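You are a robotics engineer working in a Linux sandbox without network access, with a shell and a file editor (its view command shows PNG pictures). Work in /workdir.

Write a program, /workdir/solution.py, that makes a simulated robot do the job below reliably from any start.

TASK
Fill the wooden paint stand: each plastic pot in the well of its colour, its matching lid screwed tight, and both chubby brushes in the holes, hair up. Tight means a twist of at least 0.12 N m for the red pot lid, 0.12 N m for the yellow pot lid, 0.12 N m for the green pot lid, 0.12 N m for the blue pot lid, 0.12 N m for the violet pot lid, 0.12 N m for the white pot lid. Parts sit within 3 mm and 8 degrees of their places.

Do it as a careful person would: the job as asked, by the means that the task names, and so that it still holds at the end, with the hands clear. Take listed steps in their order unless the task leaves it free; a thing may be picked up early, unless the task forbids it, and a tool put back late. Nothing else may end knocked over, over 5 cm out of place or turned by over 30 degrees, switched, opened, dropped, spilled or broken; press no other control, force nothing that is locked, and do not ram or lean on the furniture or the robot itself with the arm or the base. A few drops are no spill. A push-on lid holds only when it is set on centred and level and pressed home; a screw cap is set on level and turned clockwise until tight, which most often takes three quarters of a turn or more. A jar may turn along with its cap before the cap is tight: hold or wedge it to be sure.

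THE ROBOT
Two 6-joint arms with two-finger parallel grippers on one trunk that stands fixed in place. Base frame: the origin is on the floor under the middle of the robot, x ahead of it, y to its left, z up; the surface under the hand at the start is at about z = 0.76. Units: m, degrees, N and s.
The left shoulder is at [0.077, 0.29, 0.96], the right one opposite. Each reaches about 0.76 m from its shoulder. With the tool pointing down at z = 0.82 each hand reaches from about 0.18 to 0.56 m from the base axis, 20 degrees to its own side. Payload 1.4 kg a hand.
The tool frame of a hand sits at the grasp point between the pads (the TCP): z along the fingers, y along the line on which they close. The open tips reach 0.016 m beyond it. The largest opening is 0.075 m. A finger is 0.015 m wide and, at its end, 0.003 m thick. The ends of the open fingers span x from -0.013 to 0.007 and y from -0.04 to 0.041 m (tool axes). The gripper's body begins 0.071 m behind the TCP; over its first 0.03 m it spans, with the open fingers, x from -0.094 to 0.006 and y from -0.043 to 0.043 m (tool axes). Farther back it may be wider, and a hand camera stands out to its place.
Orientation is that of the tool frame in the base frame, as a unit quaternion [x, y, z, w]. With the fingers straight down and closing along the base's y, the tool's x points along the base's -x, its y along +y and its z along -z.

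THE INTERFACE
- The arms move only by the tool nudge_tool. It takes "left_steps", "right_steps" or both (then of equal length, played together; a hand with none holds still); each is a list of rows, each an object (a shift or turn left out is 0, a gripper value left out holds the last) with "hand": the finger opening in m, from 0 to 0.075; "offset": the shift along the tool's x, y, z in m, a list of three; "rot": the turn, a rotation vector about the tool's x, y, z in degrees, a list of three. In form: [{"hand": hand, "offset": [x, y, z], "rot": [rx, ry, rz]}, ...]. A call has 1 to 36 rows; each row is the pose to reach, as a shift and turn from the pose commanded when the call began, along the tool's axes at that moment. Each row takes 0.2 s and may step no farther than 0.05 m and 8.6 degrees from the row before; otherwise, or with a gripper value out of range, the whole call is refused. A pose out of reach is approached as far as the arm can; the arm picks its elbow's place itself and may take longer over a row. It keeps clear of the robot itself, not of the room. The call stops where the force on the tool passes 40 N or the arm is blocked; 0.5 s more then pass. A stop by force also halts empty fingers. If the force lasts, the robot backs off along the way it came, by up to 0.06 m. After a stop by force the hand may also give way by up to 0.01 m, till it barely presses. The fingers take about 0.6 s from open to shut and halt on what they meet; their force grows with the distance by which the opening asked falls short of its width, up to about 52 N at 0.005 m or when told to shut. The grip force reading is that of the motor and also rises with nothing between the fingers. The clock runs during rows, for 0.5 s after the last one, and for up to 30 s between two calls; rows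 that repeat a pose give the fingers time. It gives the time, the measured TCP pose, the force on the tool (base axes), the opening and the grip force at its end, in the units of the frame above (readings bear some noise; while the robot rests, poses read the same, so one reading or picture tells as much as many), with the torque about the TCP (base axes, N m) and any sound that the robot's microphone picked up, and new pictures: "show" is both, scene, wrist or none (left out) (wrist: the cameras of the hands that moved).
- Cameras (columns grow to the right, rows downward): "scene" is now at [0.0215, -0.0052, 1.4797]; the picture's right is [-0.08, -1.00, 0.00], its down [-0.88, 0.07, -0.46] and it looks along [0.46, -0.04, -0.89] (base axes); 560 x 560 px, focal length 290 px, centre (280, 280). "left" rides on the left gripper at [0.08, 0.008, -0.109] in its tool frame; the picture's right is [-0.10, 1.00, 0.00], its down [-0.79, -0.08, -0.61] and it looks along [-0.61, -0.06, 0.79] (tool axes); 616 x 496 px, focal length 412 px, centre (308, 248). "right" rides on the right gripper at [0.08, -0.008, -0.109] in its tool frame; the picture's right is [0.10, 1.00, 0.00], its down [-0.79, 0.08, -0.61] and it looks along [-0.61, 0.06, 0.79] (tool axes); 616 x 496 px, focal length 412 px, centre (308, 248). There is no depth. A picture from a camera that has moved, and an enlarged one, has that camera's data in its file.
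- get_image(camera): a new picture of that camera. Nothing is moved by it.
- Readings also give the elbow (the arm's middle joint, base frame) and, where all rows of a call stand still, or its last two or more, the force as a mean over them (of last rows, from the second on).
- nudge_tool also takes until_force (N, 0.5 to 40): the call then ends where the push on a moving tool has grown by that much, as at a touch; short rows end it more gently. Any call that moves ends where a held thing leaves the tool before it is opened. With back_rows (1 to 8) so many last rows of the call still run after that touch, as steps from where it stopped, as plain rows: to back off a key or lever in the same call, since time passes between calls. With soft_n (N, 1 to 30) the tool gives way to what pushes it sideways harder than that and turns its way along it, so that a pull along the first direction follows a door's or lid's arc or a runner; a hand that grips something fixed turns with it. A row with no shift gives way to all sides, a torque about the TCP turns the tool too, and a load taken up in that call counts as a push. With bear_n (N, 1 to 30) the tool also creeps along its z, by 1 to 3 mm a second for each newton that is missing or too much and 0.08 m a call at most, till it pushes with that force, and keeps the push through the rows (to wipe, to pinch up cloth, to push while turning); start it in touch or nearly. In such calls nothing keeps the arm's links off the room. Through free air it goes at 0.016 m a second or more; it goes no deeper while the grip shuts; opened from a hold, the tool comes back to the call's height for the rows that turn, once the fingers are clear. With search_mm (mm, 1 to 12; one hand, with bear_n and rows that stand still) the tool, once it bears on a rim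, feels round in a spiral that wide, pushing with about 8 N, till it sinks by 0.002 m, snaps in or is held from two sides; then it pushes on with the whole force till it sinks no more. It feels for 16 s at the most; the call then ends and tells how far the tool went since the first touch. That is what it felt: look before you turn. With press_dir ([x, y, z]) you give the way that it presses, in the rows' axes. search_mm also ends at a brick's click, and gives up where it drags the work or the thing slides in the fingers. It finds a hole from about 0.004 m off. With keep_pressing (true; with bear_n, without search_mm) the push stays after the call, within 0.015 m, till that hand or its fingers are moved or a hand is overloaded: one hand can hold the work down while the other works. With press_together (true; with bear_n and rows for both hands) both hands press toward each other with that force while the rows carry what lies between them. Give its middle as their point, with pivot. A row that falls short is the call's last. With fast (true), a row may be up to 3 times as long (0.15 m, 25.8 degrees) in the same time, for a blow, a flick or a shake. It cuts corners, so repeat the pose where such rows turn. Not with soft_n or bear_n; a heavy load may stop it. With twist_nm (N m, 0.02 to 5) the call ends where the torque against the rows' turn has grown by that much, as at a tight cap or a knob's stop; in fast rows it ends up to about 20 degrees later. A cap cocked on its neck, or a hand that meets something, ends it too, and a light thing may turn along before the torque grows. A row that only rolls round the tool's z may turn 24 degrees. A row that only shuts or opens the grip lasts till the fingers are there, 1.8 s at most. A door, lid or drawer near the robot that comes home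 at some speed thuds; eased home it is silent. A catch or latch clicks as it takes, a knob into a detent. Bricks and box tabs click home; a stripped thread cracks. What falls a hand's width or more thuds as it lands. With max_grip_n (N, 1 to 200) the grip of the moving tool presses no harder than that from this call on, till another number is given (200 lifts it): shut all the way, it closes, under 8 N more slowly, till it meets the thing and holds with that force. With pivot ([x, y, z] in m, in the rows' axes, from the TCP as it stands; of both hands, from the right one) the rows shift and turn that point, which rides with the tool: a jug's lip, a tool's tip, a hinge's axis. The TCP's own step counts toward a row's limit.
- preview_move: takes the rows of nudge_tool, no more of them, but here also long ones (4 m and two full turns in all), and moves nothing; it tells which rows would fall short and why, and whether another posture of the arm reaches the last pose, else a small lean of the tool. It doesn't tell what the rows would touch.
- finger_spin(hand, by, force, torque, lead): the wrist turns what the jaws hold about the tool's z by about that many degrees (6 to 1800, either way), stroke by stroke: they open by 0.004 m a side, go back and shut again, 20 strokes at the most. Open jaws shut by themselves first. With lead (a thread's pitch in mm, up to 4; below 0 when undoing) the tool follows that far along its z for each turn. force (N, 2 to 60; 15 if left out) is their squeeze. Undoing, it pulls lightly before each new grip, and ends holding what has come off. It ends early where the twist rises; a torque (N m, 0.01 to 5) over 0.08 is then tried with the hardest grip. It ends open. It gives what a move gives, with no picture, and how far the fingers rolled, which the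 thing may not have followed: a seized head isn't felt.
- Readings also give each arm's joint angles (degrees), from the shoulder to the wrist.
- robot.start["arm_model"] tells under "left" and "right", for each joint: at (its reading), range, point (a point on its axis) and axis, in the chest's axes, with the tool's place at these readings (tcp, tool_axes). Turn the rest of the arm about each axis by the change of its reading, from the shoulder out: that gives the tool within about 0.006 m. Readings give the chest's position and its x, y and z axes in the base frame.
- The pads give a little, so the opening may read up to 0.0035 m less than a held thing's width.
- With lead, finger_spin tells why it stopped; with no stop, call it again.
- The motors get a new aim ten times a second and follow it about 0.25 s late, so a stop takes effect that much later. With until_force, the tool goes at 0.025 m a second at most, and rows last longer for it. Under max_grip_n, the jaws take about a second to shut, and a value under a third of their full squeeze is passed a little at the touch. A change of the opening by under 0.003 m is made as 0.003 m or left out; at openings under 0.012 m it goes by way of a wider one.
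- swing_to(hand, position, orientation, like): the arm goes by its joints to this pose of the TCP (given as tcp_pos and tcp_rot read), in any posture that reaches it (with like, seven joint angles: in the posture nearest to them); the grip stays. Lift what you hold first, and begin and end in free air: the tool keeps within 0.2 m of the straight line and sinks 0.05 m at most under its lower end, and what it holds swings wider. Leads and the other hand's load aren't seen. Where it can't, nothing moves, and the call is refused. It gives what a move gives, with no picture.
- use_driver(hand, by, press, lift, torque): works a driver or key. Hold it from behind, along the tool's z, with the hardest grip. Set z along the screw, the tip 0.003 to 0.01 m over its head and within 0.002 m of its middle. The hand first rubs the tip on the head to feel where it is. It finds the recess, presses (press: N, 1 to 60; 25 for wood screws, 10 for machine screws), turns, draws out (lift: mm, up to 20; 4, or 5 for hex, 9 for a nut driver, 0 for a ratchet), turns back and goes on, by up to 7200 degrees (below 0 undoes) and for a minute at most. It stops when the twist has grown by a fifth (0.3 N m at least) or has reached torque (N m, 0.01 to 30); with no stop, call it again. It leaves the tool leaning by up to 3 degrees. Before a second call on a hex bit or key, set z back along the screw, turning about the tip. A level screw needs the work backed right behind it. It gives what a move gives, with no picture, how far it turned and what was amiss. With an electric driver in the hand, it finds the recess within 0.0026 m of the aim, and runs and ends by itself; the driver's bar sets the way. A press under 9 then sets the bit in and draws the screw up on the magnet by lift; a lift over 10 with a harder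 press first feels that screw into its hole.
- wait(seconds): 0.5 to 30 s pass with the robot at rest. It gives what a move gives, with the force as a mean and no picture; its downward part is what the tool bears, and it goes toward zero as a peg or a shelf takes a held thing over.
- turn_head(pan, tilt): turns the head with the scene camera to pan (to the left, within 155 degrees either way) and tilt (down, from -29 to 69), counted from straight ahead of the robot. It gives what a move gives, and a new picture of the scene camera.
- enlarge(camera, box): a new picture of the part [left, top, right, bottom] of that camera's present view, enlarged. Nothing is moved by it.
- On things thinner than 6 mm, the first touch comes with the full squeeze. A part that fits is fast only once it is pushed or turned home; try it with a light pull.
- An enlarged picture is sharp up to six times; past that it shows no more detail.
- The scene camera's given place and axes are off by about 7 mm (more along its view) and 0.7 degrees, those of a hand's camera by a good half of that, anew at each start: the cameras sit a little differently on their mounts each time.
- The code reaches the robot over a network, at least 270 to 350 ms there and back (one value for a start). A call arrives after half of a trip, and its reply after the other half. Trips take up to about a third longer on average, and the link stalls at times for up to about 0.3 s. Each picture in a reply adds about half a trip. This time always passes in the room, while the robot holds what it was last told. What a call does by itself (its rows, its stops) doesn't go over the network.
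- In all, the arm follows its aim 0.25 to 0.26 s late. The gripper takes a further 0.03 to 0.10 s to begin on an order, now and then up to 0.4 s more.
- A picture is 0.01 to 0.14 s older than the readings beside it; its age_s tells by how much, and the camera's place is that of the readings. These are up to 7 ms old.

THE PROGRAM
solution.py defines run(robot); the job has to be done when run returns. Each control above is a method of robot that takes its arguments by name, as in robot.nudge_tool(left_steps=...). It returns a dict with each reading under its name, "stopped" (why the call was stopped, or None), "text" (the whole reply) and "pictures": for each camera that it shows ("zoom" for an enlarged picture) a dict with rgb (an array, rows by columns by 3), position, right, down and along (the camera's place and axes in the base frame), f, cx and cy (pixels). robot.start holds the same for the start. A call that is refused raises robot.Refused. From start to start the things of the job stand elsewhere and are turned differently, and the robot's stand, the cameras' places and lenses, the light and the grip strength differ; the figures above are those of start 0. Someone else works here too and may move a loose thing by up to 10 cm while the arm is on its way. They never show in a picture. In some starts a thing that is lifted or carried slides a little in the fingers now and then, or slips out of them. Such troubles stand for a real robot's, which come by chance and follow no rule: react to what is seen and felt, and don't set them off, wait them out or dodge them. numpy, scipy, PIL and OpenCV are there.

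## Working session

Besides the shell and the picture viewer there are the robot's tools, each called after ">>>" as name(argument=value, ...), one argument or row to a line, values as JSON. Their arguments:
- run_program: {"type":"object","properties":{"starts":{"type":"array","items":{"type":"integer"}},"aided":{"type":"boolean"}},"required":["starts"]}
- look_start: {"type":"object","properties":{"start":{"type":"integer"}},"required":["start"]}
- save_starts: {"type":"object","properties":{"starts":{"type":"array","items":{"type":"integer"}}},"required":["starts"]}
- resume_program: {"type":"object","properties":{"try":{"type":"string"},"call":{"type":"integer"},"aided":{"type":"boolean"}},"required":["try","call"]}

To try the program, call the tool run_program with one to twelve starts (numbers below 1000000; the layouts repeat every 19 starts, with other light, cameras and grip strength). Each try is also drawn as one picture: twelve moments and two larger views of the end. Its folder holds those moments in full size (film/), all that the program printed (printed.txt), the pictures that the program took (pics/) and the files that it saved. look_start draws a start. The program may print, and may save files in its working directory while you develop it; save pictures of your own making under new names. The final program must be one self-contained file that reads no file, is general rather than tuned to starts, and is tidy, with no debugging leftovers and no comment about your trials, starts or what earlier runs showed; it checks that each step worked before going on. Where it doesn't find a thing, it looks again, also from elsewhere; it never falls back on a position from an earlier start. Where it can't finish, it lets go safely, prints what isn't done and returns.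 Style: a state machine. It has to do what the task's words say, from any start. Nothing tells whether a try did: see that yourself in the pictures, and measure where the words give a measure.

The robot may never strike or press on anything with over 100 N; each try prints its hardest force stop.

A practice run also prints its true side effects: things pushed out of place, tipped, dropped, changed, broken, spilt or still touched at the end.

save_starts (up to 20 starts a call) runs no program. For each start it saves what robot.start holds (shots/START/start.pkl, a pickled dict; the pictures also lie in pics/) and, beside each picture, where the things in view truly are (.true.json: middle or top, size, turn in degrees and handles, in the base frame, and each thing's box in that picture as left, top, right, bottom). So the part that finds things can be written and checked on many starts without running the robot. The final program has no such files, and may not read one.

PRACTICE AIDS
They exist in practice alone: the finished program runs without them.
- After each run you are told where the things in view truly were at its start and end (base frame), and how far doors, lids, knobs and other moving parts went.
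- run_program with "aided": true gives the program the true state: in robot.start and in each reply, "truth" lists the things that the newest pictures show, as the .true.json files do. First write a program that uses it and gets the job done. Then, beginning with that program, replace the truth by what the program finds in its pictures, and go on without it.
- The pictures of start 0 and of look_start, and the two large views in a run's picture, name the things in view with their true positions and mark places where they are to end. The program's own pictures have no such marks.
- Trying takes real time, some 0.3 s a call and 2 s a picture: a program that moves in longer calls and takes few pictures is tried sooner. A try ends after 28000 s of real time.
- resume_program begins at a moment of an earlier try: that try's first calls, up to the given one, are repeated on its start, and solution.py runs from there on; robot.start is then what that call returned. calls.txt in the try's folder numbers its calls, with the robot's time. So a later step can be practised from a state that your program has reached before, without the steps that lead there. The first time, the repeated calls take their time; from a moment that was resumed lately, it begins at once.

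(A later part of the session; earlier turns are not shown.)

```bash
cd /workdir && cat hand.py
```

```text
from plan import *

# ---------------------------------------------------------------- arms

STROKE_STEP, HELD_BACK = 6.0, 0.014
WRIST_FROM_TOOL = np.array([-0.044, 0, -0.24])
ARM_STIFFNESS, WRIST_STIFFNESS = 300, 9


class Trouble(Exception):
    """A step did not work."""


def camera_pose(picture):
    axes = np.array([picture['right'], picture['down'], picture['along']]).T
    return pose(Rotation.from_matrix(axes).as_matrix(), picture['position'])


class Arm:
    """One arm, moved in true poses of its tool."""

    def __init__(self, robot, side, readings):
        self.robot, self.side, self.readings = robot, side, readings
        self.sign = 1 if side == 'left' else -1
        self.command = self.read
        self.model = ArmModel([0.06, 0.3 * self.sign, 0.96], inv(self.read) @ camera_pose(robot.start['pictures'][side]))
        self.rest = joint_angles(pose(DOWN, [0.27, 0, 0.04])) + np.radians([72 * self.sign, 0, 0, 0, 0, 0])
        self.lag = np.zeros(6)
        self.other = self.load = self.grip = None

    @property
    def read(self):
        return pose(Rotation.from_quat(self.readings[self.side + '_tcp_rot']).as_matrix(), self.readings[self.side + '_tcp_pos'])

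    @property
    def joints(self):
        return self.model.joints_read(self.read)

    @property
    def tool(self):
        return self.model.true(self.joints)

    @property
    def aim(self):
        return self.model.true(self.model.joints_read(self.command))

    @property
    def camera(self):
        return self.tool @ self.model.mount

    @property
    def opening(self):
        return self.readings[self.side + '_grip_width']

    @property
    def torque(self):
        return np.dot(self.readings[self.side + '_moment'], self.read[:3, 2])

    @property
    def load_pose(self):
        return self.tool @ self.grip

    @property
    def load_upright(self):
        return angle(self.load_pose[:3, 2], Z) < 8

    @property
    def holds_hair(self):
        return apply(inv(self.grip), 0.008 * Z)[2] > HAIR

    def outline(self):
        """Points on the hand and its load, in the tool frame."""
        load = [apply(self.grip, self.load.outline())] if self.load else []
        return np.vstack([hand_outline(self.opening), *load])

    def parts(self):
        """Corners of the convex parts of the hand and the arm."""
        return [apply(self.tool, part) for part in hand_parts(self.opening)] + link_parts(self.model.frames(self.tool))

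    def room(self, tools, obstacles, floor=TABLE, enough=0.02):
        """For each tool pose, how far the arm, the hand and its load stay from some obstacles."""
        return np.minimum(clearance(tools, self.outline(), obstacles, floor, enough),
                          link_clearance(self.model.frames(tools), obstacles, floor, enough))

    def nudge(self, rows):
        """After a stop, or a row out of reach, the robot counts from where the tool has got to."""
        reply = self.robot.nudge_tool(**{self.side + '_steps': rows})
        self.readings.update(reply)
        if reply['stopped'] or 'out of reach' in reply['text']:
            self.command = self.read
            raise Trouble(f"the {self.side} arm {reply['stopped'] or 'fell short'}")

    def go(self, path):
        """Goes through true poses, a row for each."""
        aims = [self.command]
        for aim in self.model.read(np.clip(self.model.joints(path), JOINT_LOW, JOINT_HIGH)):
            aims.extend(line(aims[-1], aim, 0.04))
        for first in range(1, len(aims), 24):
            part = np.array(aims[first:first + 24])
            ways, self.command = untwist(inv(self.command) @ part), part[-1]
            self.nudge([{'offset': way[:3].tolist(), 'rot': np.degrees(way[3:]).tolist()} for way in ways])

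    def move(self, goal, step=0.015):
        self.go(line(self.aim, goal, step))

    def glide(self, goal, stage=0.01):
        """Goes straight to a pose in short stages, aiming off by as much as the joints have been lagging."""
        way = line(self.tool, goal, stage / 2)
        for part in np.array_split(way, (len(way) + 1) // 2):
            lag = self.model.joints_read(self.command) - self.joints
            self.lag = 0.7 * lag + 0.3 * self.lag
            self.go(self.model.true(self.model.joints(part) + self.lag))
            due = self.model.true(self.model.joints_read(self.command) - self.lag)
            if norm((self.tool - due)[:3, 3]) > HELD_BACK:
                raise Trouble(f'something holds the {self.side} hand back')

    def press(self, depth):
        """Aims lower by a depth, slowly; the soft joints turn that into about 0.3 N a millimetre."""
        self.move(shift(-depth * Z) @ self.aim, 0.0025)

    def bear(self, aim, forces):
        """Aims off from a pose by as much as the arm and the wrist give way when the load bears with each of some forces."""
        wrist = apply(aim, WRIST_FROM_TOOL)
        bends = turn(np.cross(self.load_pose[:3, 3] - wrist, forces) / WRIST_STIFFNESS)
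        self.go(pose(bends, wrist + forces / ARM_STIFFNESS) @ shift(-wrist) @ aim)

    def within_reach(self, tool):
        """A grasp, leant by a few degrees if the joints would meet their limits on the last of the way to it."""
        tools = tool @ along(directions(range(0, 9, 2), 2), np.zeros(3))
        margins = self.model.margin(tools[:, None] @ shift([0 * Z, -0.02 * Z])).min(1)
        return tools[np.minimum(margins, 2).argmax()]

    def way_to(self, goal, obstacles, spare=0):
        """The lowest way to a pose that clears the obstacles well; else the best one, or None if that has not so much to spare."""
        outline, start = self.outline(), self.aim

        def gaps(poses):
            return self.room(np.r_[poses, shift(-0.008 * Z) @ poses], obstacles).reshape(2, -1).min(0)

        def reached(poses):
            return np.clip(self.model.joints(poses), JOINT_LOW, JOINT_HIGH)

        def way(back, height):
            def raised(T):
                return shift(np.maximum(0, height - apply(T, outline)[..., 2].min(-1))[..., None] * Z) @ T

            first, last = raised(np.array([start, goal]) @ shift(-back * Z))
            a, b = reached(first), reached(last)
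            across = self.model.true(np.linspace(a, b, int(np.degrees(np.abs(b - a).max()) / 4) + 2))
            return self.model.true(reached(np.vstack([line(start, first, 0.02), raised(across), line(last, goal, 0.02)])))

        ends = gaps(np.array([start, goal]))
        wanted = min(0.012, ends.min() - 0.001)
        short = norm(goal[:3, 3] - start[:3, 3]) < 0.08
        tried = []
        for back, height in product((0, APPROACH), [TABLE] * int(short) + [0.825, 0.86, 0.9, 0.94, 0.98]):
            path = way(back, height)
            tried.append((gaps(path).min(), path))
            if tried[-1][0] >= wanted:
                break
        gap, path = max(tried, key=lambda entry: entry[0])
        return path if gap > min(spare, ends[0], max(ends[1], -0.002)) - 0.004 else None

    def travel(self, path):
        if path is None:
            raise Trouble(f'the {self.side} arm finds no free way')
        self.go(path)
        miss = untwist(inv(self.command) @ self.read)
        if norm(miss[:3]) > 0.03 or norm(miss[3:]) > 0.12:
            self.command = self.read
            raise Trouble(f'the {self.side} arm has not arrived')

    def stroke(self, place, grasp, obstacles):
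        """The longest run of clockwise spins of a place through which the hand can keep a grasp."""
        spins = spin(-np.arange(0, 720, STROKE_STEP))
        tools = place @ spins @ grasp
        barred = (self.model.margin(tools) < 5) | (clearance(tools, hand_outline(0.053), obstacles) < 0.004)
        runs = np.split(spins, np.flatnonzero(barred))
        return max((run[1:] for run in runs), key=len)

    def way_to_rest(self, obstacles, spare=0):
        return [] if np.abs(self.joints - self.rest).max() < 0.1 else self.way_to(self.model.true(self.rest), obstacles, spare)

    def park(self, obstacles):
        path = self.way_to_rest(obstacles, -np.inf)
        if len(path):
            self.travel(path)

    def settle(self):
        self.readings.update(self.robot.wait(seconds=0.5))

    def set_opening(self, opening):
        self.nudge([{'hand': opening}] * 2)

    def fits(self, thing):
        return 0.72 * 2 * thing.radius - 0.001 < self.opening < 2 * thing.radius + 0.002

    def check_grip(self, thing):
        if not self.fits(thing):
            raise Trouble(f'the {self.side} hand, {1000 * self.opening:.0f} mm open, does not hold the {thing}')

    def shut_on(self, thing):
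        """Grips a thing, which the pads centre and square up between them."""
        self.set_opening(0)
        self.check_grip(thing)
        seen = inv(self.tool) @ thing.pose
        self.load, self.grip = thing, along(seen[:3, 2] * [1, 0, 1], seen[:3, 3] * [1, 0, 1])

    def release(self):
        """Opens the hand and draws it back."""
        thing, self.load = self.load, None
        thing.pose = self.load_pose
        self.withdraw(thing.opening)

    def withdraw(self, opening):
        self.set_opening(opening)
        self.move(self.aim @ shift(-APPROACH * Z), 0.01)
```

```bash
cd /workdir && cat see.py
```

```text
from hand import *

# ---------------------------------------------------------------- pictures

HUES = {'red': (358, 13, 24), 'green': (136, 30, 46), 'blue': (223, 10, 17), 'violet': (265, 15, 25)}
WOOD = np.array([0.725, 0.61, 0.433])


class View:
    """A picture with its camera's true pose."""

    def __init__(self, picture, camera, in_front=(), gains=1):
        self.rgb = picture['rgb'] * np.float32(gains / 255)
        self.camera, self.focal = camera, picture['f']
        self.centre = np.array([picture['cx'], picture['cy']]) - 0.5
        self.hsv = cv2.split(cv2.cvtColor(cv2.GaussianBlur(self.rgb, (0, 0), 0.8), cv2.COLOR_RGB2HSV))
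        self.maps = {}
        self.open = np.zeros(self.rgb.shape[:2], np.float32)
        self.open[2:-2, 2:-2] = 1
        self.hide(in_front)

    def hide(self, parts):
        for corners in parts:
            cv2.fillConvexPoly(self.open, cv2.convexHull(self.pixels(corners).round().astype(np.int32)), 0)

    def behind(self, things):
        """A copy without what some things hide."""
        view = copy(self)
        view.open = self.open.copy()
        view.hide(apply(thing.pose, thing.outline() * 1.12) for thing in things)
        return view

    def of(self, thing, others):
        """A copy without what is hidden by those of the others that are nearer than a thing."""
        return self.behind(other for other in others if norm((other.pose - self.camera)[:2, 3]) < norm((thing.pose - self.camera)[:2, 3]))

    @property
    def eye(self):
        return self.camera[:3, 3]

    def pixels(self, points):
        p = apply(inv(self.camera), points)
        return p[..., :2] / np.maximum(p[..., 2:], 0.005) * self.focal + self.centre

    def rays(self, pixels):
        flat = (pixels - self.centre) / self.focal
        return np.concatenate([flat, np.ones_like(flat[..., :1])], -1) @ self.camera[:3, :3].T

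    def scale(self, point):
        """Pixels to a metre at a point."""
        return self.focal / max(apply(inv(self.camera), point)[2], 0.02)

    def at_height(self, points, height):
        """The points, moved along their lines of sight to a height."""
        return self.eye + (points - self.eye) * ((height - self.eye[2]) / (points[..., 2] - self.eye[2]))[..., None]

    def sample(self, image, pixels):
        pixels = pixels.astype(np.float32)
        return cv2.remap(image, pixels[..., 0], pixels[..., 1], cv2.INTER_LINEAR)

    def like(self, paint):
        """For each pixel, 0 to 1: how much it looks like a paint, or like two joined by |, mostly the first."""
        if paint not in self.maps:
            hue, saturation, value = self.hsv

            def near(middle, inner, outer):
                return ramp(np.abs((hue - middle + 180) % 360 - 180), outer, inner)

            if '|' in paint:
                mostly, partly = paint.split('|')
                found = np.maximum(self.like(mostly), 0.8 * self.like(partly))
            elif paint == 'white':
                found = ramp(saturation - 0.15 * near(196, 14, 24), 0.32, 0.17) * ramp(value, 0.18, 0.3)
            elif paint == 'metal':
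                found = ramp(saturation, 0.34, 0.22) * ramp(value, 0.1, 0.18)
            elif paint == 'yellow':
                found = near(51, 11, 17) * ramp(saturation, 0.55, 0.68) * ramp(value, 0.15, 0.25)
            elif paint == 'wood':
                found = near(35, 12, 20) * ramp(saturation, 0.18, 0.26) * ramp(saturation, 0.72, 0.62) * ramp(value, 0.1, 0.2)
            elif paint == 'table':
                found = near(196, 8, 14) * ramp(saturation, 0.5, 0.7)
            else:
                found = near(*HUES[paint]) * ramp(saturation, 0.25, 0.42) * ramp(value, 0.04, 0.09)
            self.maps[paint] = found.astype(np.float32)
        return self.maps[paint]


class Camera:
    def __init__(self, robot, name):
        self.robot, self.name, self.first = robot, name, robot.start['pictures'][name]
        self.gains = np.ones(3)

    def balance(self, view, stand):
        """Takes out the colour cast that a view shows on the stand's wood, unless that is no wood at all."""
        pixels = view.pixels(apply(stand, np.vstack([circle(0.03) + [*well, 0] for well in WELLS.values()])))
        gains = self.gains * WOOD / (np.median(view.sample(view.rgb, pixels[None])[0], 0) + 1e-3)
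        if gains.max() < min(1.6 * gains.min(), 2):
            self.gains = gains

    def shows(self, place, in_front, points):
        """For each point, 0 to 1: whether a picture from a pose would show it."""
        view = View(self.first, place, in_front)
        return view.sample(view.open, view.pixels(points).reshape(-1, points.shape[-2], 2)).reshape(points.shape[:-1])

    def view(self, place, around=None, in_front=()):
        """A new picture from this true pose, enlarged around some points if any are given."""
        if around is None:
            return View(self.robot.get_image(camera=self.name)['pictures'][self.name], place, in_front, self.gains)
        pixels, size = View(self.first, place).pixels(around), np.array(self.first['rgb'].shape[1::-1])
        half = np.clip(np.ptp(pixels, axis=0) / size, 0.15, 1).max() * size / 2
        middle = np.clip((pixels.min(0) + pixels.max(0)) / 2, half, size - half)
        frame = np.r_[middle - half, middle + half].round().astype(int).tolist()
        return View(self.robot.enlarge(camera=self.name, box=frame)['pictures']['zoom'], place, in_front, self.gains)


def contrast(a, b, clear=0.06):
    """0 to 1: how clearly two colours differ."""
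    step = norm(a - b) / (norm(a + b) / 2 + 0.2)
    return step**2 / (step**2 + clear**2)


# ---------------------------------------------------------------- what things look like


class StandLooks:
    """The top of the stand: coloured rings and dark holes in wood. Face 0 is the background."""

    SPAN = 0.3
    MIDDLES = np.array([(*place, 0) for place in (*WELLS.values(), *HOLES)])
    RADII = np.array([0.025] * len(WELLS) + [0.00675] * len(HOLES))
    FACES = np.r_[2 + np.arange(len(WELLS)), 0, 0]
    paints = [None, 'wood', *WELLS]

    def faces_met(self, eye, rays):
        met = eye - rays * eye[2] / rays[..., 2:]
        gaps = norm(met[..., None, :] - self.MIDDLES) - self.RADII
        return np.where(gaps.min(-1) < 0, self.FACES[gaps.argmin(-1)], (np.abs(met[..., :2]) < STAND_HALF).all(-1))

    def contour(self, eye):
        rims = [circle(radius) + middle for radius, middle in zip(self.RADII, self.MIDDLES)]
        corners = np.array([[1, 1, 0], [-1, 1, 0], [-1, -1, 0], [1, -1, 0]]) * np.r_[STAND_HALF, 0]
        sides = np.roll(corners, 1, 0) - corners
        edges = corners + np.linspace(0.04, 0.96, 24)[:, None, None] * sides
        return np.vstack([*rims, *edges]), np.vstack([np.cross(Z, circle(1))] * len(rims) + [unit(sides)] * len(edges))


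class RoundLooks:
    """Stacked cylinders as (low, high, radius in mm, paint), each with a side and an end face. Face 0 is the background."""

    SPAN = 0.018

    def __init__(self, parts):
        self.low, self.high, self.radius = np.array([part[:3] for part in parts]).T / 1000
        self.paints = [None, *(part[3] for part in parts for _ in range(2))]

    def cast(self, eye, rays):
        """How far along each ray the thing is met, and the face there."""
        o, d = eye[..., None, :], rays[..., None, :]
        a, b = (d[..., :2] ** 2).sum(-1) + 1e-15, (o[..., :2] * d[..., :2]).sum(-1)
        square = b * b - a * ((o[..., :2] ** 2).sum(-1) - self.radius**2)
        root = np.sqrt(np.maximum(square, 0))
        to_low, to_high = ((z - o[..., 2]) / (d[..., 2] + 1e-15) for z in (self.low, self.high))
        side, end = (-b - root) / a, np.minimum(to_low, to_high)
        met = np.maximum(side, end)
        met = np.where((square > 0) & (met < np.minimum((root - b) / a, np.maximum(to_low, to_high))), met, np.inf)
        part, met = met.argmin(-1), met.min(-1)
        at_end = np.take_along_axis(end > side, part[..., None], -1)[..., 0]
        return met, np.where(np.isfinite(met), 1 + 2 * part + at_end, 0)

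    def faces_met(self, eye, rays):
        return self.cast(eye, rays)[1]

    def contour(self, eye):
        """Points and directions of the rims and flanks that can be seen."""
        points, directions = [], []
        for low, high, radius in zip(self.low, self.high, self.radius):
            for z in sorted({round(low, 4), round(high, 4)}):
                points.append(circle(radius, z, int(radius / 0.0003)))
                directions.append(unit(np.cross(Z, points[-1])))
            for sign in (1, -1):
                a = np.arctan2(eye[1], eye[0]) + sign * np.arccos(radius / max(radius, norm(eye[:2])))
                points.append(radius * np.array([np.cos(a), np.sin(a), 0]) + np.arange(low + 0.0008, high, 0.0015)[:, None] * Z)
                directions.append(0 * points[-1] + Z)
        points, directions = np.vstack(points), np.vstack(directions)
        seen = self.cast(eye, points - eye)[0] > 1 - 0.0006 / norm(eye)
        return points[seen], directions[seen]


def looks_of(thing):
    colour = thing.colour
    label = [] if colour == 'white' else [(-14.3, 4.6, 17.91, f'{colour}|white')]
    body = [(-19, -17.3, 16.4, 'white'), (-17.3, 6.8, 17.9, 'white'), *label]
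    return RoundLooks({
        'pot': body + [(6.8, 17.3, 15.9, 'white'), (17.29, 17.31, 14.3, colour)],
        'jar': body + [(6.8, 9.2, 15.9, 'white'), (9.2, 20.7, 18.15, colour)],
        'lid': [(-6, 5.6, 18.1, colour)],
        'brush': [(-78, -76.5, 5, 'wood'), (-76.5, 28, 5.9, 'wood'), (28, 53.5, 5.5, 'metal'), (53.5, 68, 5.2, 'wood')],
    }[thing.kind])


# ---------------------------------------------------------------- fitting looks to pictures


def spread(shifts, degrees):
    return np.r_[np.broadcast_to(shifts, 3), np.radians(np.broadcast_to(degrees, 3))]


def find_edges(view, looks, place, reach, grain):
    """Contour points, the edges found across them, their normals, merits and weights; the reach counts in grains."""
    eye = apply(inv(place), view.eye)
    points, directions = looks.contour(eye)
    pixels = view.pixels(apply(place, points))
    normals = unit(view.pixels(apply(place, points + 1e-4 * directions)) - pixels)[:, ::-1] * [1, -1]

    def across(image, offsets):
        return view.sample(image, pixels[:, None] + grain * normals[:, None] * offsets[..., None])

    before, after = (looks.faces_met(eye, view.rays(pixels + k * grain * normals) @ place[:3, :3]) for k in (-1.5, 1.5))
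    keep = (before != after) & (across(view.open, np.array([-4, 0, 4])).min(1) > 0.9)
    points, pixels, normals, before, after = (a[keep] for a in (points, pixels, normals, before, after))
    if not keep.any():
        return points, pixels, normals, np.zeros(0), np.zeros(0)
    steps, each = np.arange(-reach - 2, reach + 2.5), np.arange(len(points))
    likes = np.array([across(view.like(paint or looks.paints[1]), steps) for paint in looks.paints])
    first, second = likes[before, each], likes[after, each]
    first, second = (np.where(face[:, None] > 0, 0.2 + 0.8 * own, 1 - 0.6 * other)
                     for face, own, other in ((before, first, second), (after, second, first)))
    colours = across(view.rgb, steps)
    merit = first[:, :-4] * second[:, 4:] * contrast(colours[:, 3:-1], colours[:, 1:-3])
    weight = np.array([0.3 if looks.paints[a] == looks.paints[b] else 1 for a, b in zip(before, after)])
    best = (merit * (1 - 0.4 * (steps[2:-2] / (reach + 1)) ** 2)).argmax(1)
    offset, fine = steps[2:-2][best], np.arange(-2, 2.1, 0.5)
    for _ in range(2):
        slope = (np.diff(across(view.rgb, offset[:, None] + fine), axis=1) ** 2).sum(2) + 1e-9
        offset = offset + slope @ (fine[1:] - 0.25) / slope.sum(1)
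    return points, pixels + grain * normals * offset[:, None], normals, merit[each, best], weight


def fit(views, looks, guess, leeway, axes=np.eye(3), reach=0.003):
    """Moves a pose onto the edges in some views, with a leeway along and about the given axes.

    Each view may show the thing a little larger or smaller, and those after the first also a little shifted.
    Gives the pose, the share of the contour that lies on edges and the number of points that do.
    """
    centre, frame = guess[:3, 3], pose(axes, guess[:3, 3])
    scales = [view.scale(centre) for view in views]
    grains = [max(1, 0.00022 * scale) for scale in scales]
    sights = [along(centre - view.eye, centre)[:3, :3] for view in views]
    for i, view in enumerate(views):
        leeway = np.r_[leeway, [0.001 if i else 1e-6] * 2, norm(centre - view.eye) * (0.6 / scales[i] + 0.00005) / looks.SPAN]
    x, nudges = np.zeros(len(leeway)), 1e-6 * np.eye(len(leeway) + 1, len(leeway), -1)

    def placed(x):
        return frame @ twist(x) @ inv(frame) @ guess

    def shown(x, i):
        return shift(x[..., 6 + 3 * i:9 + 3 * i] @ sights[i].T) @ placed(x)

    for steps in np.geomspace(np.clip(reach * scales[0] / grains[0], 3, 18), 2, 5).round():
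        found = [find_edges(view, looks, shown(x, i), steps, grains[i]) for i, view in enumerate(views)]
        merits, shares = (np.concatenate([edges[k] for edges in found]) for k in (3, 4))
        for _ in range(3):
            misses = np.hstack([((views[i].pixels(apply(shown(x + nudges, i), points)) - edges) * normals).sum(-1) / grains[i]
                                for i, (points, edges, normals, *_) in enumerate(found)])
            slopes = (misses[1:] - misses[0]) * 1e6
            weights = shares * merits / (1 + (misses[0] / (steps / 3)) ** 2) / (steps / 2) ** 2
            x = x - np.linalg.solve(slopes * weights @ slopes.T + np.diag(leeway**-2.0), slopes @ (weights * misses[0]) + x / leeway**2)
    support = shares * ramp(merits, 0.05, 0.3) * ramp(np.abs(misses[0]), 2.2, 0.8)
    owner = np.concatenate([np.full(len(edges[0]), i) for i, edges in enumerate(found)])
    return placed(x), np.mean([support[owner == i].sum() / max(shares[owner == i].sum(), 24) for i in range(len(views))]), support.sum()


def match_round(view, looks, centre, axes, span):
    """For each axis: the best pose within a span across the line of sight, and how well its paints agree."""
    cell, half = 0.0016, 20
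    count = int(span / cell)
    steps = np.arange(-half - count, half + count + 1) * cell
    grid = apply(along(centre - view.eye, centre), np.stack(np.meshgrid(steps, steps, [0]), -1)[:, :, 0])
    middle, inner = slice(count, len(steps) - count), slice(half, len(steps) - half)
    places = along(axes, centre)
    met = looks.faces_met(apply(inv(places), view.eye)[:, None, None], (grid[middle, middle] - view.eye) @ places[:, None, :3, :3])
    pixels = view.pixels(grid)
    seen = view.sample(view.open, pixels)

    def total(regions, image):
        windows = sliding_window_view(image, met.shape[1:]).reshape(-1, met[0].size)
        return regions.reshape(len(axes), -1).astype(np.float32) @ windows.T

    paints = sorted(set(looks.paints[1:]))
    likes = [view.sample(view.like(paint), pixels) * seen for paint in paints]
    regions = [np.array([own == paint for own in looks.paints])[met] for paint in paints]
    areas = np.array([total(region, seen) for region in regions]) + 1e-3
    shares = np.array([total(region, like) for region, like in zip(regions, likes)]) / areas
    around = maximum_filter(met > 0, (1, 5, 5)) & (met == 0)
    spill = total(around, np.max([like * (0.4 if paint == 'white' and len(paints) > 1 else 1)
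                                  for paint, like in zip(paints, likes) if '|' not in paint], 0)) / (total(around, seen) + 1e-3)
    shown = areas.sum(0) / (met > 0).sum((1, 2))[:, None]
    colours = view.sample(view.rgb, pixels)
    steps = np.maximum(*(contrast(np.roll(colours, 1, k), np.roll(colours, -1, k), 0.1) for k in (0, 1)))
    border = maximum_filter(met > 0, (1, 3, 3)) & maximum_filter(met == 0, (1, 3, 3))
    edges = total(border, steps * seen) / (total(border, seen) + 1e-3)
    painted = (shares * areas**0.7).sum(0) / (areas**0.7).sum(0) - 0.4 * spill
    merits = painted * (0.3 + 0.7 * ramp(edges, 0.1, 0.8)) * ramp(shown, 0.2, 0.6)
    return along(axes, grid[inner, inner].reshape(-1, 3)[merits.argmax(1)]), merits.max(1)


def match_brush(view, places):
    """For each pose: how well a wooden handle with a metal ferrule stands out there."""
    spine = apply(places, np.r_[-0.075, np.linspace(-0.072, 0.024, 13), np.linspace(0.032, 0.05, 4)][:, None] * Z)
    side = unit(np.cross(places[:, None, :3, 2], spine - view.eye))
    side[:, 0] = places[:, :3, 2]

    def at(image, offset):
        return view.sample(image, view.pixels(spine + offset * side))

    flanks = [contrast(at(view.rgb, 0.003 * sign), at(view.rgb, 0.008 * sign)) for sign in (1, -1)]
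    flanks[0][:, 0] = 1
    seen = at(view.open, 0)
    handle, ferrule = (((at(view.like(paint), 0) * np.minimum(*flanks) - 0.3) * seen)[:, part].sum(1) / np.maximum(seen[:, part].sum(1), least)
                       for paint, part, least in (('wood', slice(14), 5), ('metal', slice(14, 18), 2)))
    return np.sqrt(np.maximum((handle + 0.3) * (ferrule + 0.3), 0))


def agreement(view, thing, places):
    """For each pose: how well the thing's paints agree with a view."""
    if thing.kind == 'brush':
        return match_brush(view, places)
    return np.hstack([match_round(view, looks_of(thing), place[:3, 3], place[None, :3, 2], 0.002)[1] for place in places])


def close_fit(views, thing, guess, leeway, **options):
    """A thing's pose close to a guess, and its merit by edges and paints."""
    place, support, _ = fit(views, looks_of(thing), guess, leeway, **options)
    return place, (support + np.mean([agreement(view, thing, place[None]) for view in views])) / 2


def best_fit(views, thing, places, merits, odds, leeway, axes=np.eye(3), count=4):
    """Fits the most promising of some poses; gives the best pose and its merit.

    A pose ranks higher the more of the pictures it explains and the better its odds are.
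    """
    radius, low, high = SIZES[thing.kind]

    def rank(places, merits, views):
        slants = np.radians([angle(places[..., :3, 2], view.eye - places[..., :3, 3]) for view in views])
        return (merits + odds(places) - 0.2) * (np.pi * radius * np.abs(np.cos(slants)) + 2 * (high - low) * np.sin(slants)).mean(0) ** 0.5

    found, ranks = [], rank(places, merits, views[:1])
    while len(found) < count and ranks.max() > 0:
        guess = places[ranks.argmax()]
        ranks[(angle(places[:, :3, 2], guess[:3, 2]) < 12) & (norm(places[:, :3, 3] - guess[:3, 3]) < 0.005)] = 0
        if len(views) > 1:
            depths = np.linspace(-0.015, 0.015, 11)
            deeper = shift(depths[:, None] * unit(guess[:3, 3] - views[0].eye)) @ guess
            guess = deeper[(agreement(views[1], thing, deeper) - 5 * np.abs(depths)).argmax()]
        found.append(close_fit(views, thing, guess, leeway, axes=axes))
    return max(found, key=lambda entry: rank(*entry, views), default=(None, 0))


# ---------------------------------------------------------------- finding things


def spot_stand(view, near, span, yaws):
    """The stand's rough pose, by its rings, within a span of a pose."""
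    cell = 0.003
    steps = np.arange(-span - 0.12, span + 0.12, cell)
    grid = np.stack(np.meshgrid(steps, steps, [0], indexing='ij'), -1)[:, :, 0]
    pixels = view.pixels(apply(near, grid))
    radii = norm(np.stack(np.mgrid[-11:12, -11:12], -1)) * cell
    ring, around = ((np.abs(radii - r) < 0.0035).astype(np.float32) for r in (0.0215, 0.03))
    rings = [cv2.filter2D(view.sample(view.like(colour), pixels), -1, ring / ring.sum() - around / around.sum()) for colour in WELLS]
    votes = np.array([sum(np.roll(found, -np.round(middle[:2] / cell).astype(int), (0, 1))
                          for found, middle in zip(rings, apply(spin(float(yaw)), StandLooks.MIDDLES))) for yaw in yaws])
    k, i, j = np.unravel_index(votes.argmax(), votes.shape)
    return near @ shift(grid[i, j]) @ spin(float(yaws[k]))


def find_stand(view, near, span, leeway):
    """The stand's pose as a view shows it: close to a pose or else within a span of it; None if it is not seen."""
    for wide in (False, True):
        place = spot_stand(view, near, span, range(-24, 25, 4)) if wide else near
        for reach in (0.004, 0.002):
            place, support, count = fit([view], StandLooks(), place, leeway, reach=reach)
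        if support > 0.52 and count > 20:
            return place


def seeds(view, thing, low, high):
    """Where the thing may be in a level rectangle: the middles of patches of its colour, or of its ferrule."""
    paint, width, count = ('metal', 0.012, 20) if thing.kind == 'brush' else (thing.colour, 0.03, 5)
    cell = 0.002
    grid = np.stack(np.meshgrid(np.arange(low[0], high[0], cell), np.arange(low[1], high[1], cell), [0.785]), -1)[:, :, 0]
    pixels = view.pixels(grid)
    found = view.sample(view.like(paint) * view.open, pixels)
    strength = np.subtract(*(cv2.GaussianBlur(found, (0, 0), k * width / cell) for k in (0.3, 0.9)))
    peaks = (strength == maximum_filter(strength, int(1.2 * width / cell))) & (strength > 0.08)
    return grid[peaks][np.argsort(-strength[peaks])[:count]]


def resting(view, thing, places, floor):
    """Poses, moved along the line of sight till the thing rests on a floor."""
    depth = places[..., 2, 3] - apply(places, thing.outline())[..., 2].min(-1)
    return pose(places[..., :3, :3], view.at_height(places[..., :3, 3], floor + depth))


def askew(places):
    """Degrees from standing or lying."""
    return np.abs((angle(places[..., :3, 2], Z) + 45) % 90 - 45)


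def floor_under(view, thing, place, stand):
    """The height of what a thing rests on: the stand, a wooden board, rests on that or, also if it leans, the table."""
    if (np.abs(apply(inv(stand), place[:3, 3])[:2]) < STAND_HALF).all():
        return STAND_TOP
    pixels = view.pixels(circle(0.03, BOARD) + place[:3, 3] * [1, 1, 0])
    wood, table = (view.sample(view.like(paint), pixels[None]).sum() for paint in ('wood', 'table'))
    if wood < max(table, 8) or askew(place) > 9:
        return TABLE
    return ON_RESTS - thing.radius if thing.kind == 'brush' else BOARD


def find_on(views, thing, points, floor, known=None):
    """The pose and merit of a thing that rests on a floor near some points of the first view, or as it is known to."""
    view = views[0]
    if thing.kind == 'brush':
        nudges = shift(np.array([(0, y, z - FERRULE) for y in (-0.002, 0, 0.002) for z in (-0.004, 0, 0.004)]))
        lying = spin(np.arange(0, 360, 2.0)[:, None]) @ spin(90.0, Y) @ nudges
        places = (shift(view.at_height(np.array(points), floor + thing.radius))[:, None, None] @ lying).reshape(-1, 4, 4)
        merits, turns = match_brush(view, places), [1.5, 1.5, 10]
    else:
        axes = directions([0, 14, 27], 14) if thing.kind == 'lid' else directions([0, 20, 90, 160, 180], 15)
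        places, merits = match_round(view, looks_of(thing), view.at_height(points[0], floor + SIZES[thing.kind][2]), axes, 0.02)
        places, turns = resting(view, thing, places, floor), 9

    def odds(places):
        changed = 0 if known is None else ramp(angle(places[..., :3, 2], known[:3, 2]), 10, 40) + ramp(norm((places - known)[..., :3, 3]), 0.004, 0.016)
        return -0.05 * ramp(askew(places), 5, 12) - 0.1 * (places[..., 2, 2] < -0.5) - 0.05 * changed

    if known is not None:
        places, merits = np.r_[[known], places], np.r_[2, merits]
    return best_fit(views, thing, places, merits, odds, spread([0.005, 0.005, 0.002 * len(views) ** 2], turns), count=5)


def seat(view, thing, place, floor):
    """A pose from a single view, made to rest on a floor, and upright if it nearly is."""
    flat = angle(place[:3, 2], Z) < 7
    place = resting(view, thing, along(Z, place[:3, 3]) if flat else place, floor)
    return fit([view], looks_of(thing), place, spread([0.02, 0.02, 0.0015], 0.1 if flat else [2, 2, 5]), reach=0.0015)[0]


def find_at(view, thing, seed, stand, known=None):
    """The pose and merit of a thing that rests near a point of a view from above."""
    place, merit = find_on([view], thing, [seed], floor_under(view, thing, shift(seed), stand), known)
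    if place is None:
        return None, 0
    floor = floor_under(view, thing, place, stand)
    return seat(view, thing, place, floor), merit * ramp(abs(Thing(thing.kind, None, place).bottom() - floor), 0.03, 0.012)


def find_standing(view, thing):
    """The exact pose of a thing that stands on the table; several starts keep a label's stripes from passing for its rims."""
    place = resting(view, thing, shift(thing.pose[:3, 3]), TABLE)
    guesses = shift(np.linspace(-0.006, 0.006, 9)[:, None] * unit((place[:3, 3] - view.eye) * [1, 1, 0])) @ place
    fits = [fit([view], looks_of(thing), guess, spread([0.02, 0.02, 0.0015], 0.1), reach=0.001) for guess in guesses]
    return max(fits, key=lambda entry: entry[1])[0]


def right_way_up(view, place):
    """A lid's pose, turned over unless the face in view is plain where it is the top and ringed where it is the hollow."""
    side = np.sign(apply(inv(place), view.eye)[2])
    rings = np.array([view.pixels(apply(place, circle(radius, 0.0058 * side))) for radius in np.linspace(0.009, 0.017, 16)])
    light, seen = view.sample(view.hsv[2], rings), view.sample(view.open, rings).min(0)
    hollow = np.median(seen * np.ptp(light, axis=0) / (light.mean(0) + 0.01)) > 0.28
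    return place if hollow == (side < 0) else place @ pose(DOWN)


def find_again(views, thing):
    """The pose and merit of a thing that should rest about where it was; a brush may lie on its rests or off them."""
    if thing.kind != 'brush':
        return find_on(views, thing, [thing.mark], thing.bottom(), thing.pose)
    points = [thing.mark, *seeds(views[0], thing, thing.mark - 0.035, thing.mark + 0.035)[:4]]
    floors = [floor for floor in (ON_RESTS - thing.radius, (BOARD + TABLE) / 2) if abs(floor - thing.bottom()) > 0.007]
    found = [find_on(views, thing, points, floor, thing.pose) for floor in (thing.bottom(), *floors)]
    return max(found, key=lambda entry: entry[1] + 0.1 * (entry is found[0]))


def find_near(views, thing, guess, leeway, hand, fan=93):
    """The pose and merit of a thing that is held close to a pose; it may have turned between the pads of a hand by a fan of degrees."""
    axes, pads = hand[:3, :3], hand @ shift(0.01 * Z)
    gripped = apply(inv(guess), pads[:3, 3]) * Z

    def turned(degrees):
        return pads @ spin(degrees, Y) @ inv(pads) @ guess

    def odds(places):
        change = angle(places[..., :3, 2], guess[:3, 2])
        return -0.12 * ramp(change, 0, 24) - 0.05 * ramp(change, 24, 70) - 4 * norm(apply(places, gripped) - apply(guess, gripped))

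    if thing.kind == 'brush':
        slides = np.array([a * axes[:, 1] + b * np.cross(axes[:, 1], guess[:3, 2]) + c * guess[:3, 2] for a, b, c in product(
            np.linspace(-1, 1, 5) * leeway[1], np.linspace(-0.005, 0.005, 5), np.linspace(-0.016, 0.016, 9))])
        places = (shift(slides)[:, None] @ turned(np.arange(-60, 61, 1.5))).reshape(-1, 4, 4)
        merits = np.mean([match_brush(view, places) for view in views], 0)
    else:
        thirds = turned(np.linspace(-fan, fan, 63).reshape(3, -1))
        matches = [match_round(views[0], looks_of(thing), third[:, :3, 3].mean(0), third[:, :3, 2], 0.01) for third in thirds]
        places, merits = map(np.concatenate, zip(*matches))
    return best_fit(views, thing, np.r_[[guess], places], np.r_[2, merits], odds, leeway, axes)


def find_home(views, thing, home):
    """The pose and merit of a thing that should stand in its place in the stand, where it can only lean."""
    foot = home @ shift((SIZES[thing.kind][1] + 0.01) * Z)
    if thing.kind == 'brush':
        for view in views:
            view.hide([apply(foot, np.r_[circle(0.008, -0.012), circle(0.008, HOLE_DEPTH - 0.01)])])
    places = shift(foot[:3, 3]) @ along(directions([0, 2, 4], 2), np.zeros(3)) @ inv(foot) @ home
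    best = places[sum(agreement(view, thing, places) for view in views).argmax()]
    return max((close_fit(views, thing, guess, spread([0.003, 0.003, 0.001], 3), reach=0.002) for guess in (home, best)), key=lambda entry: entry[1])
```

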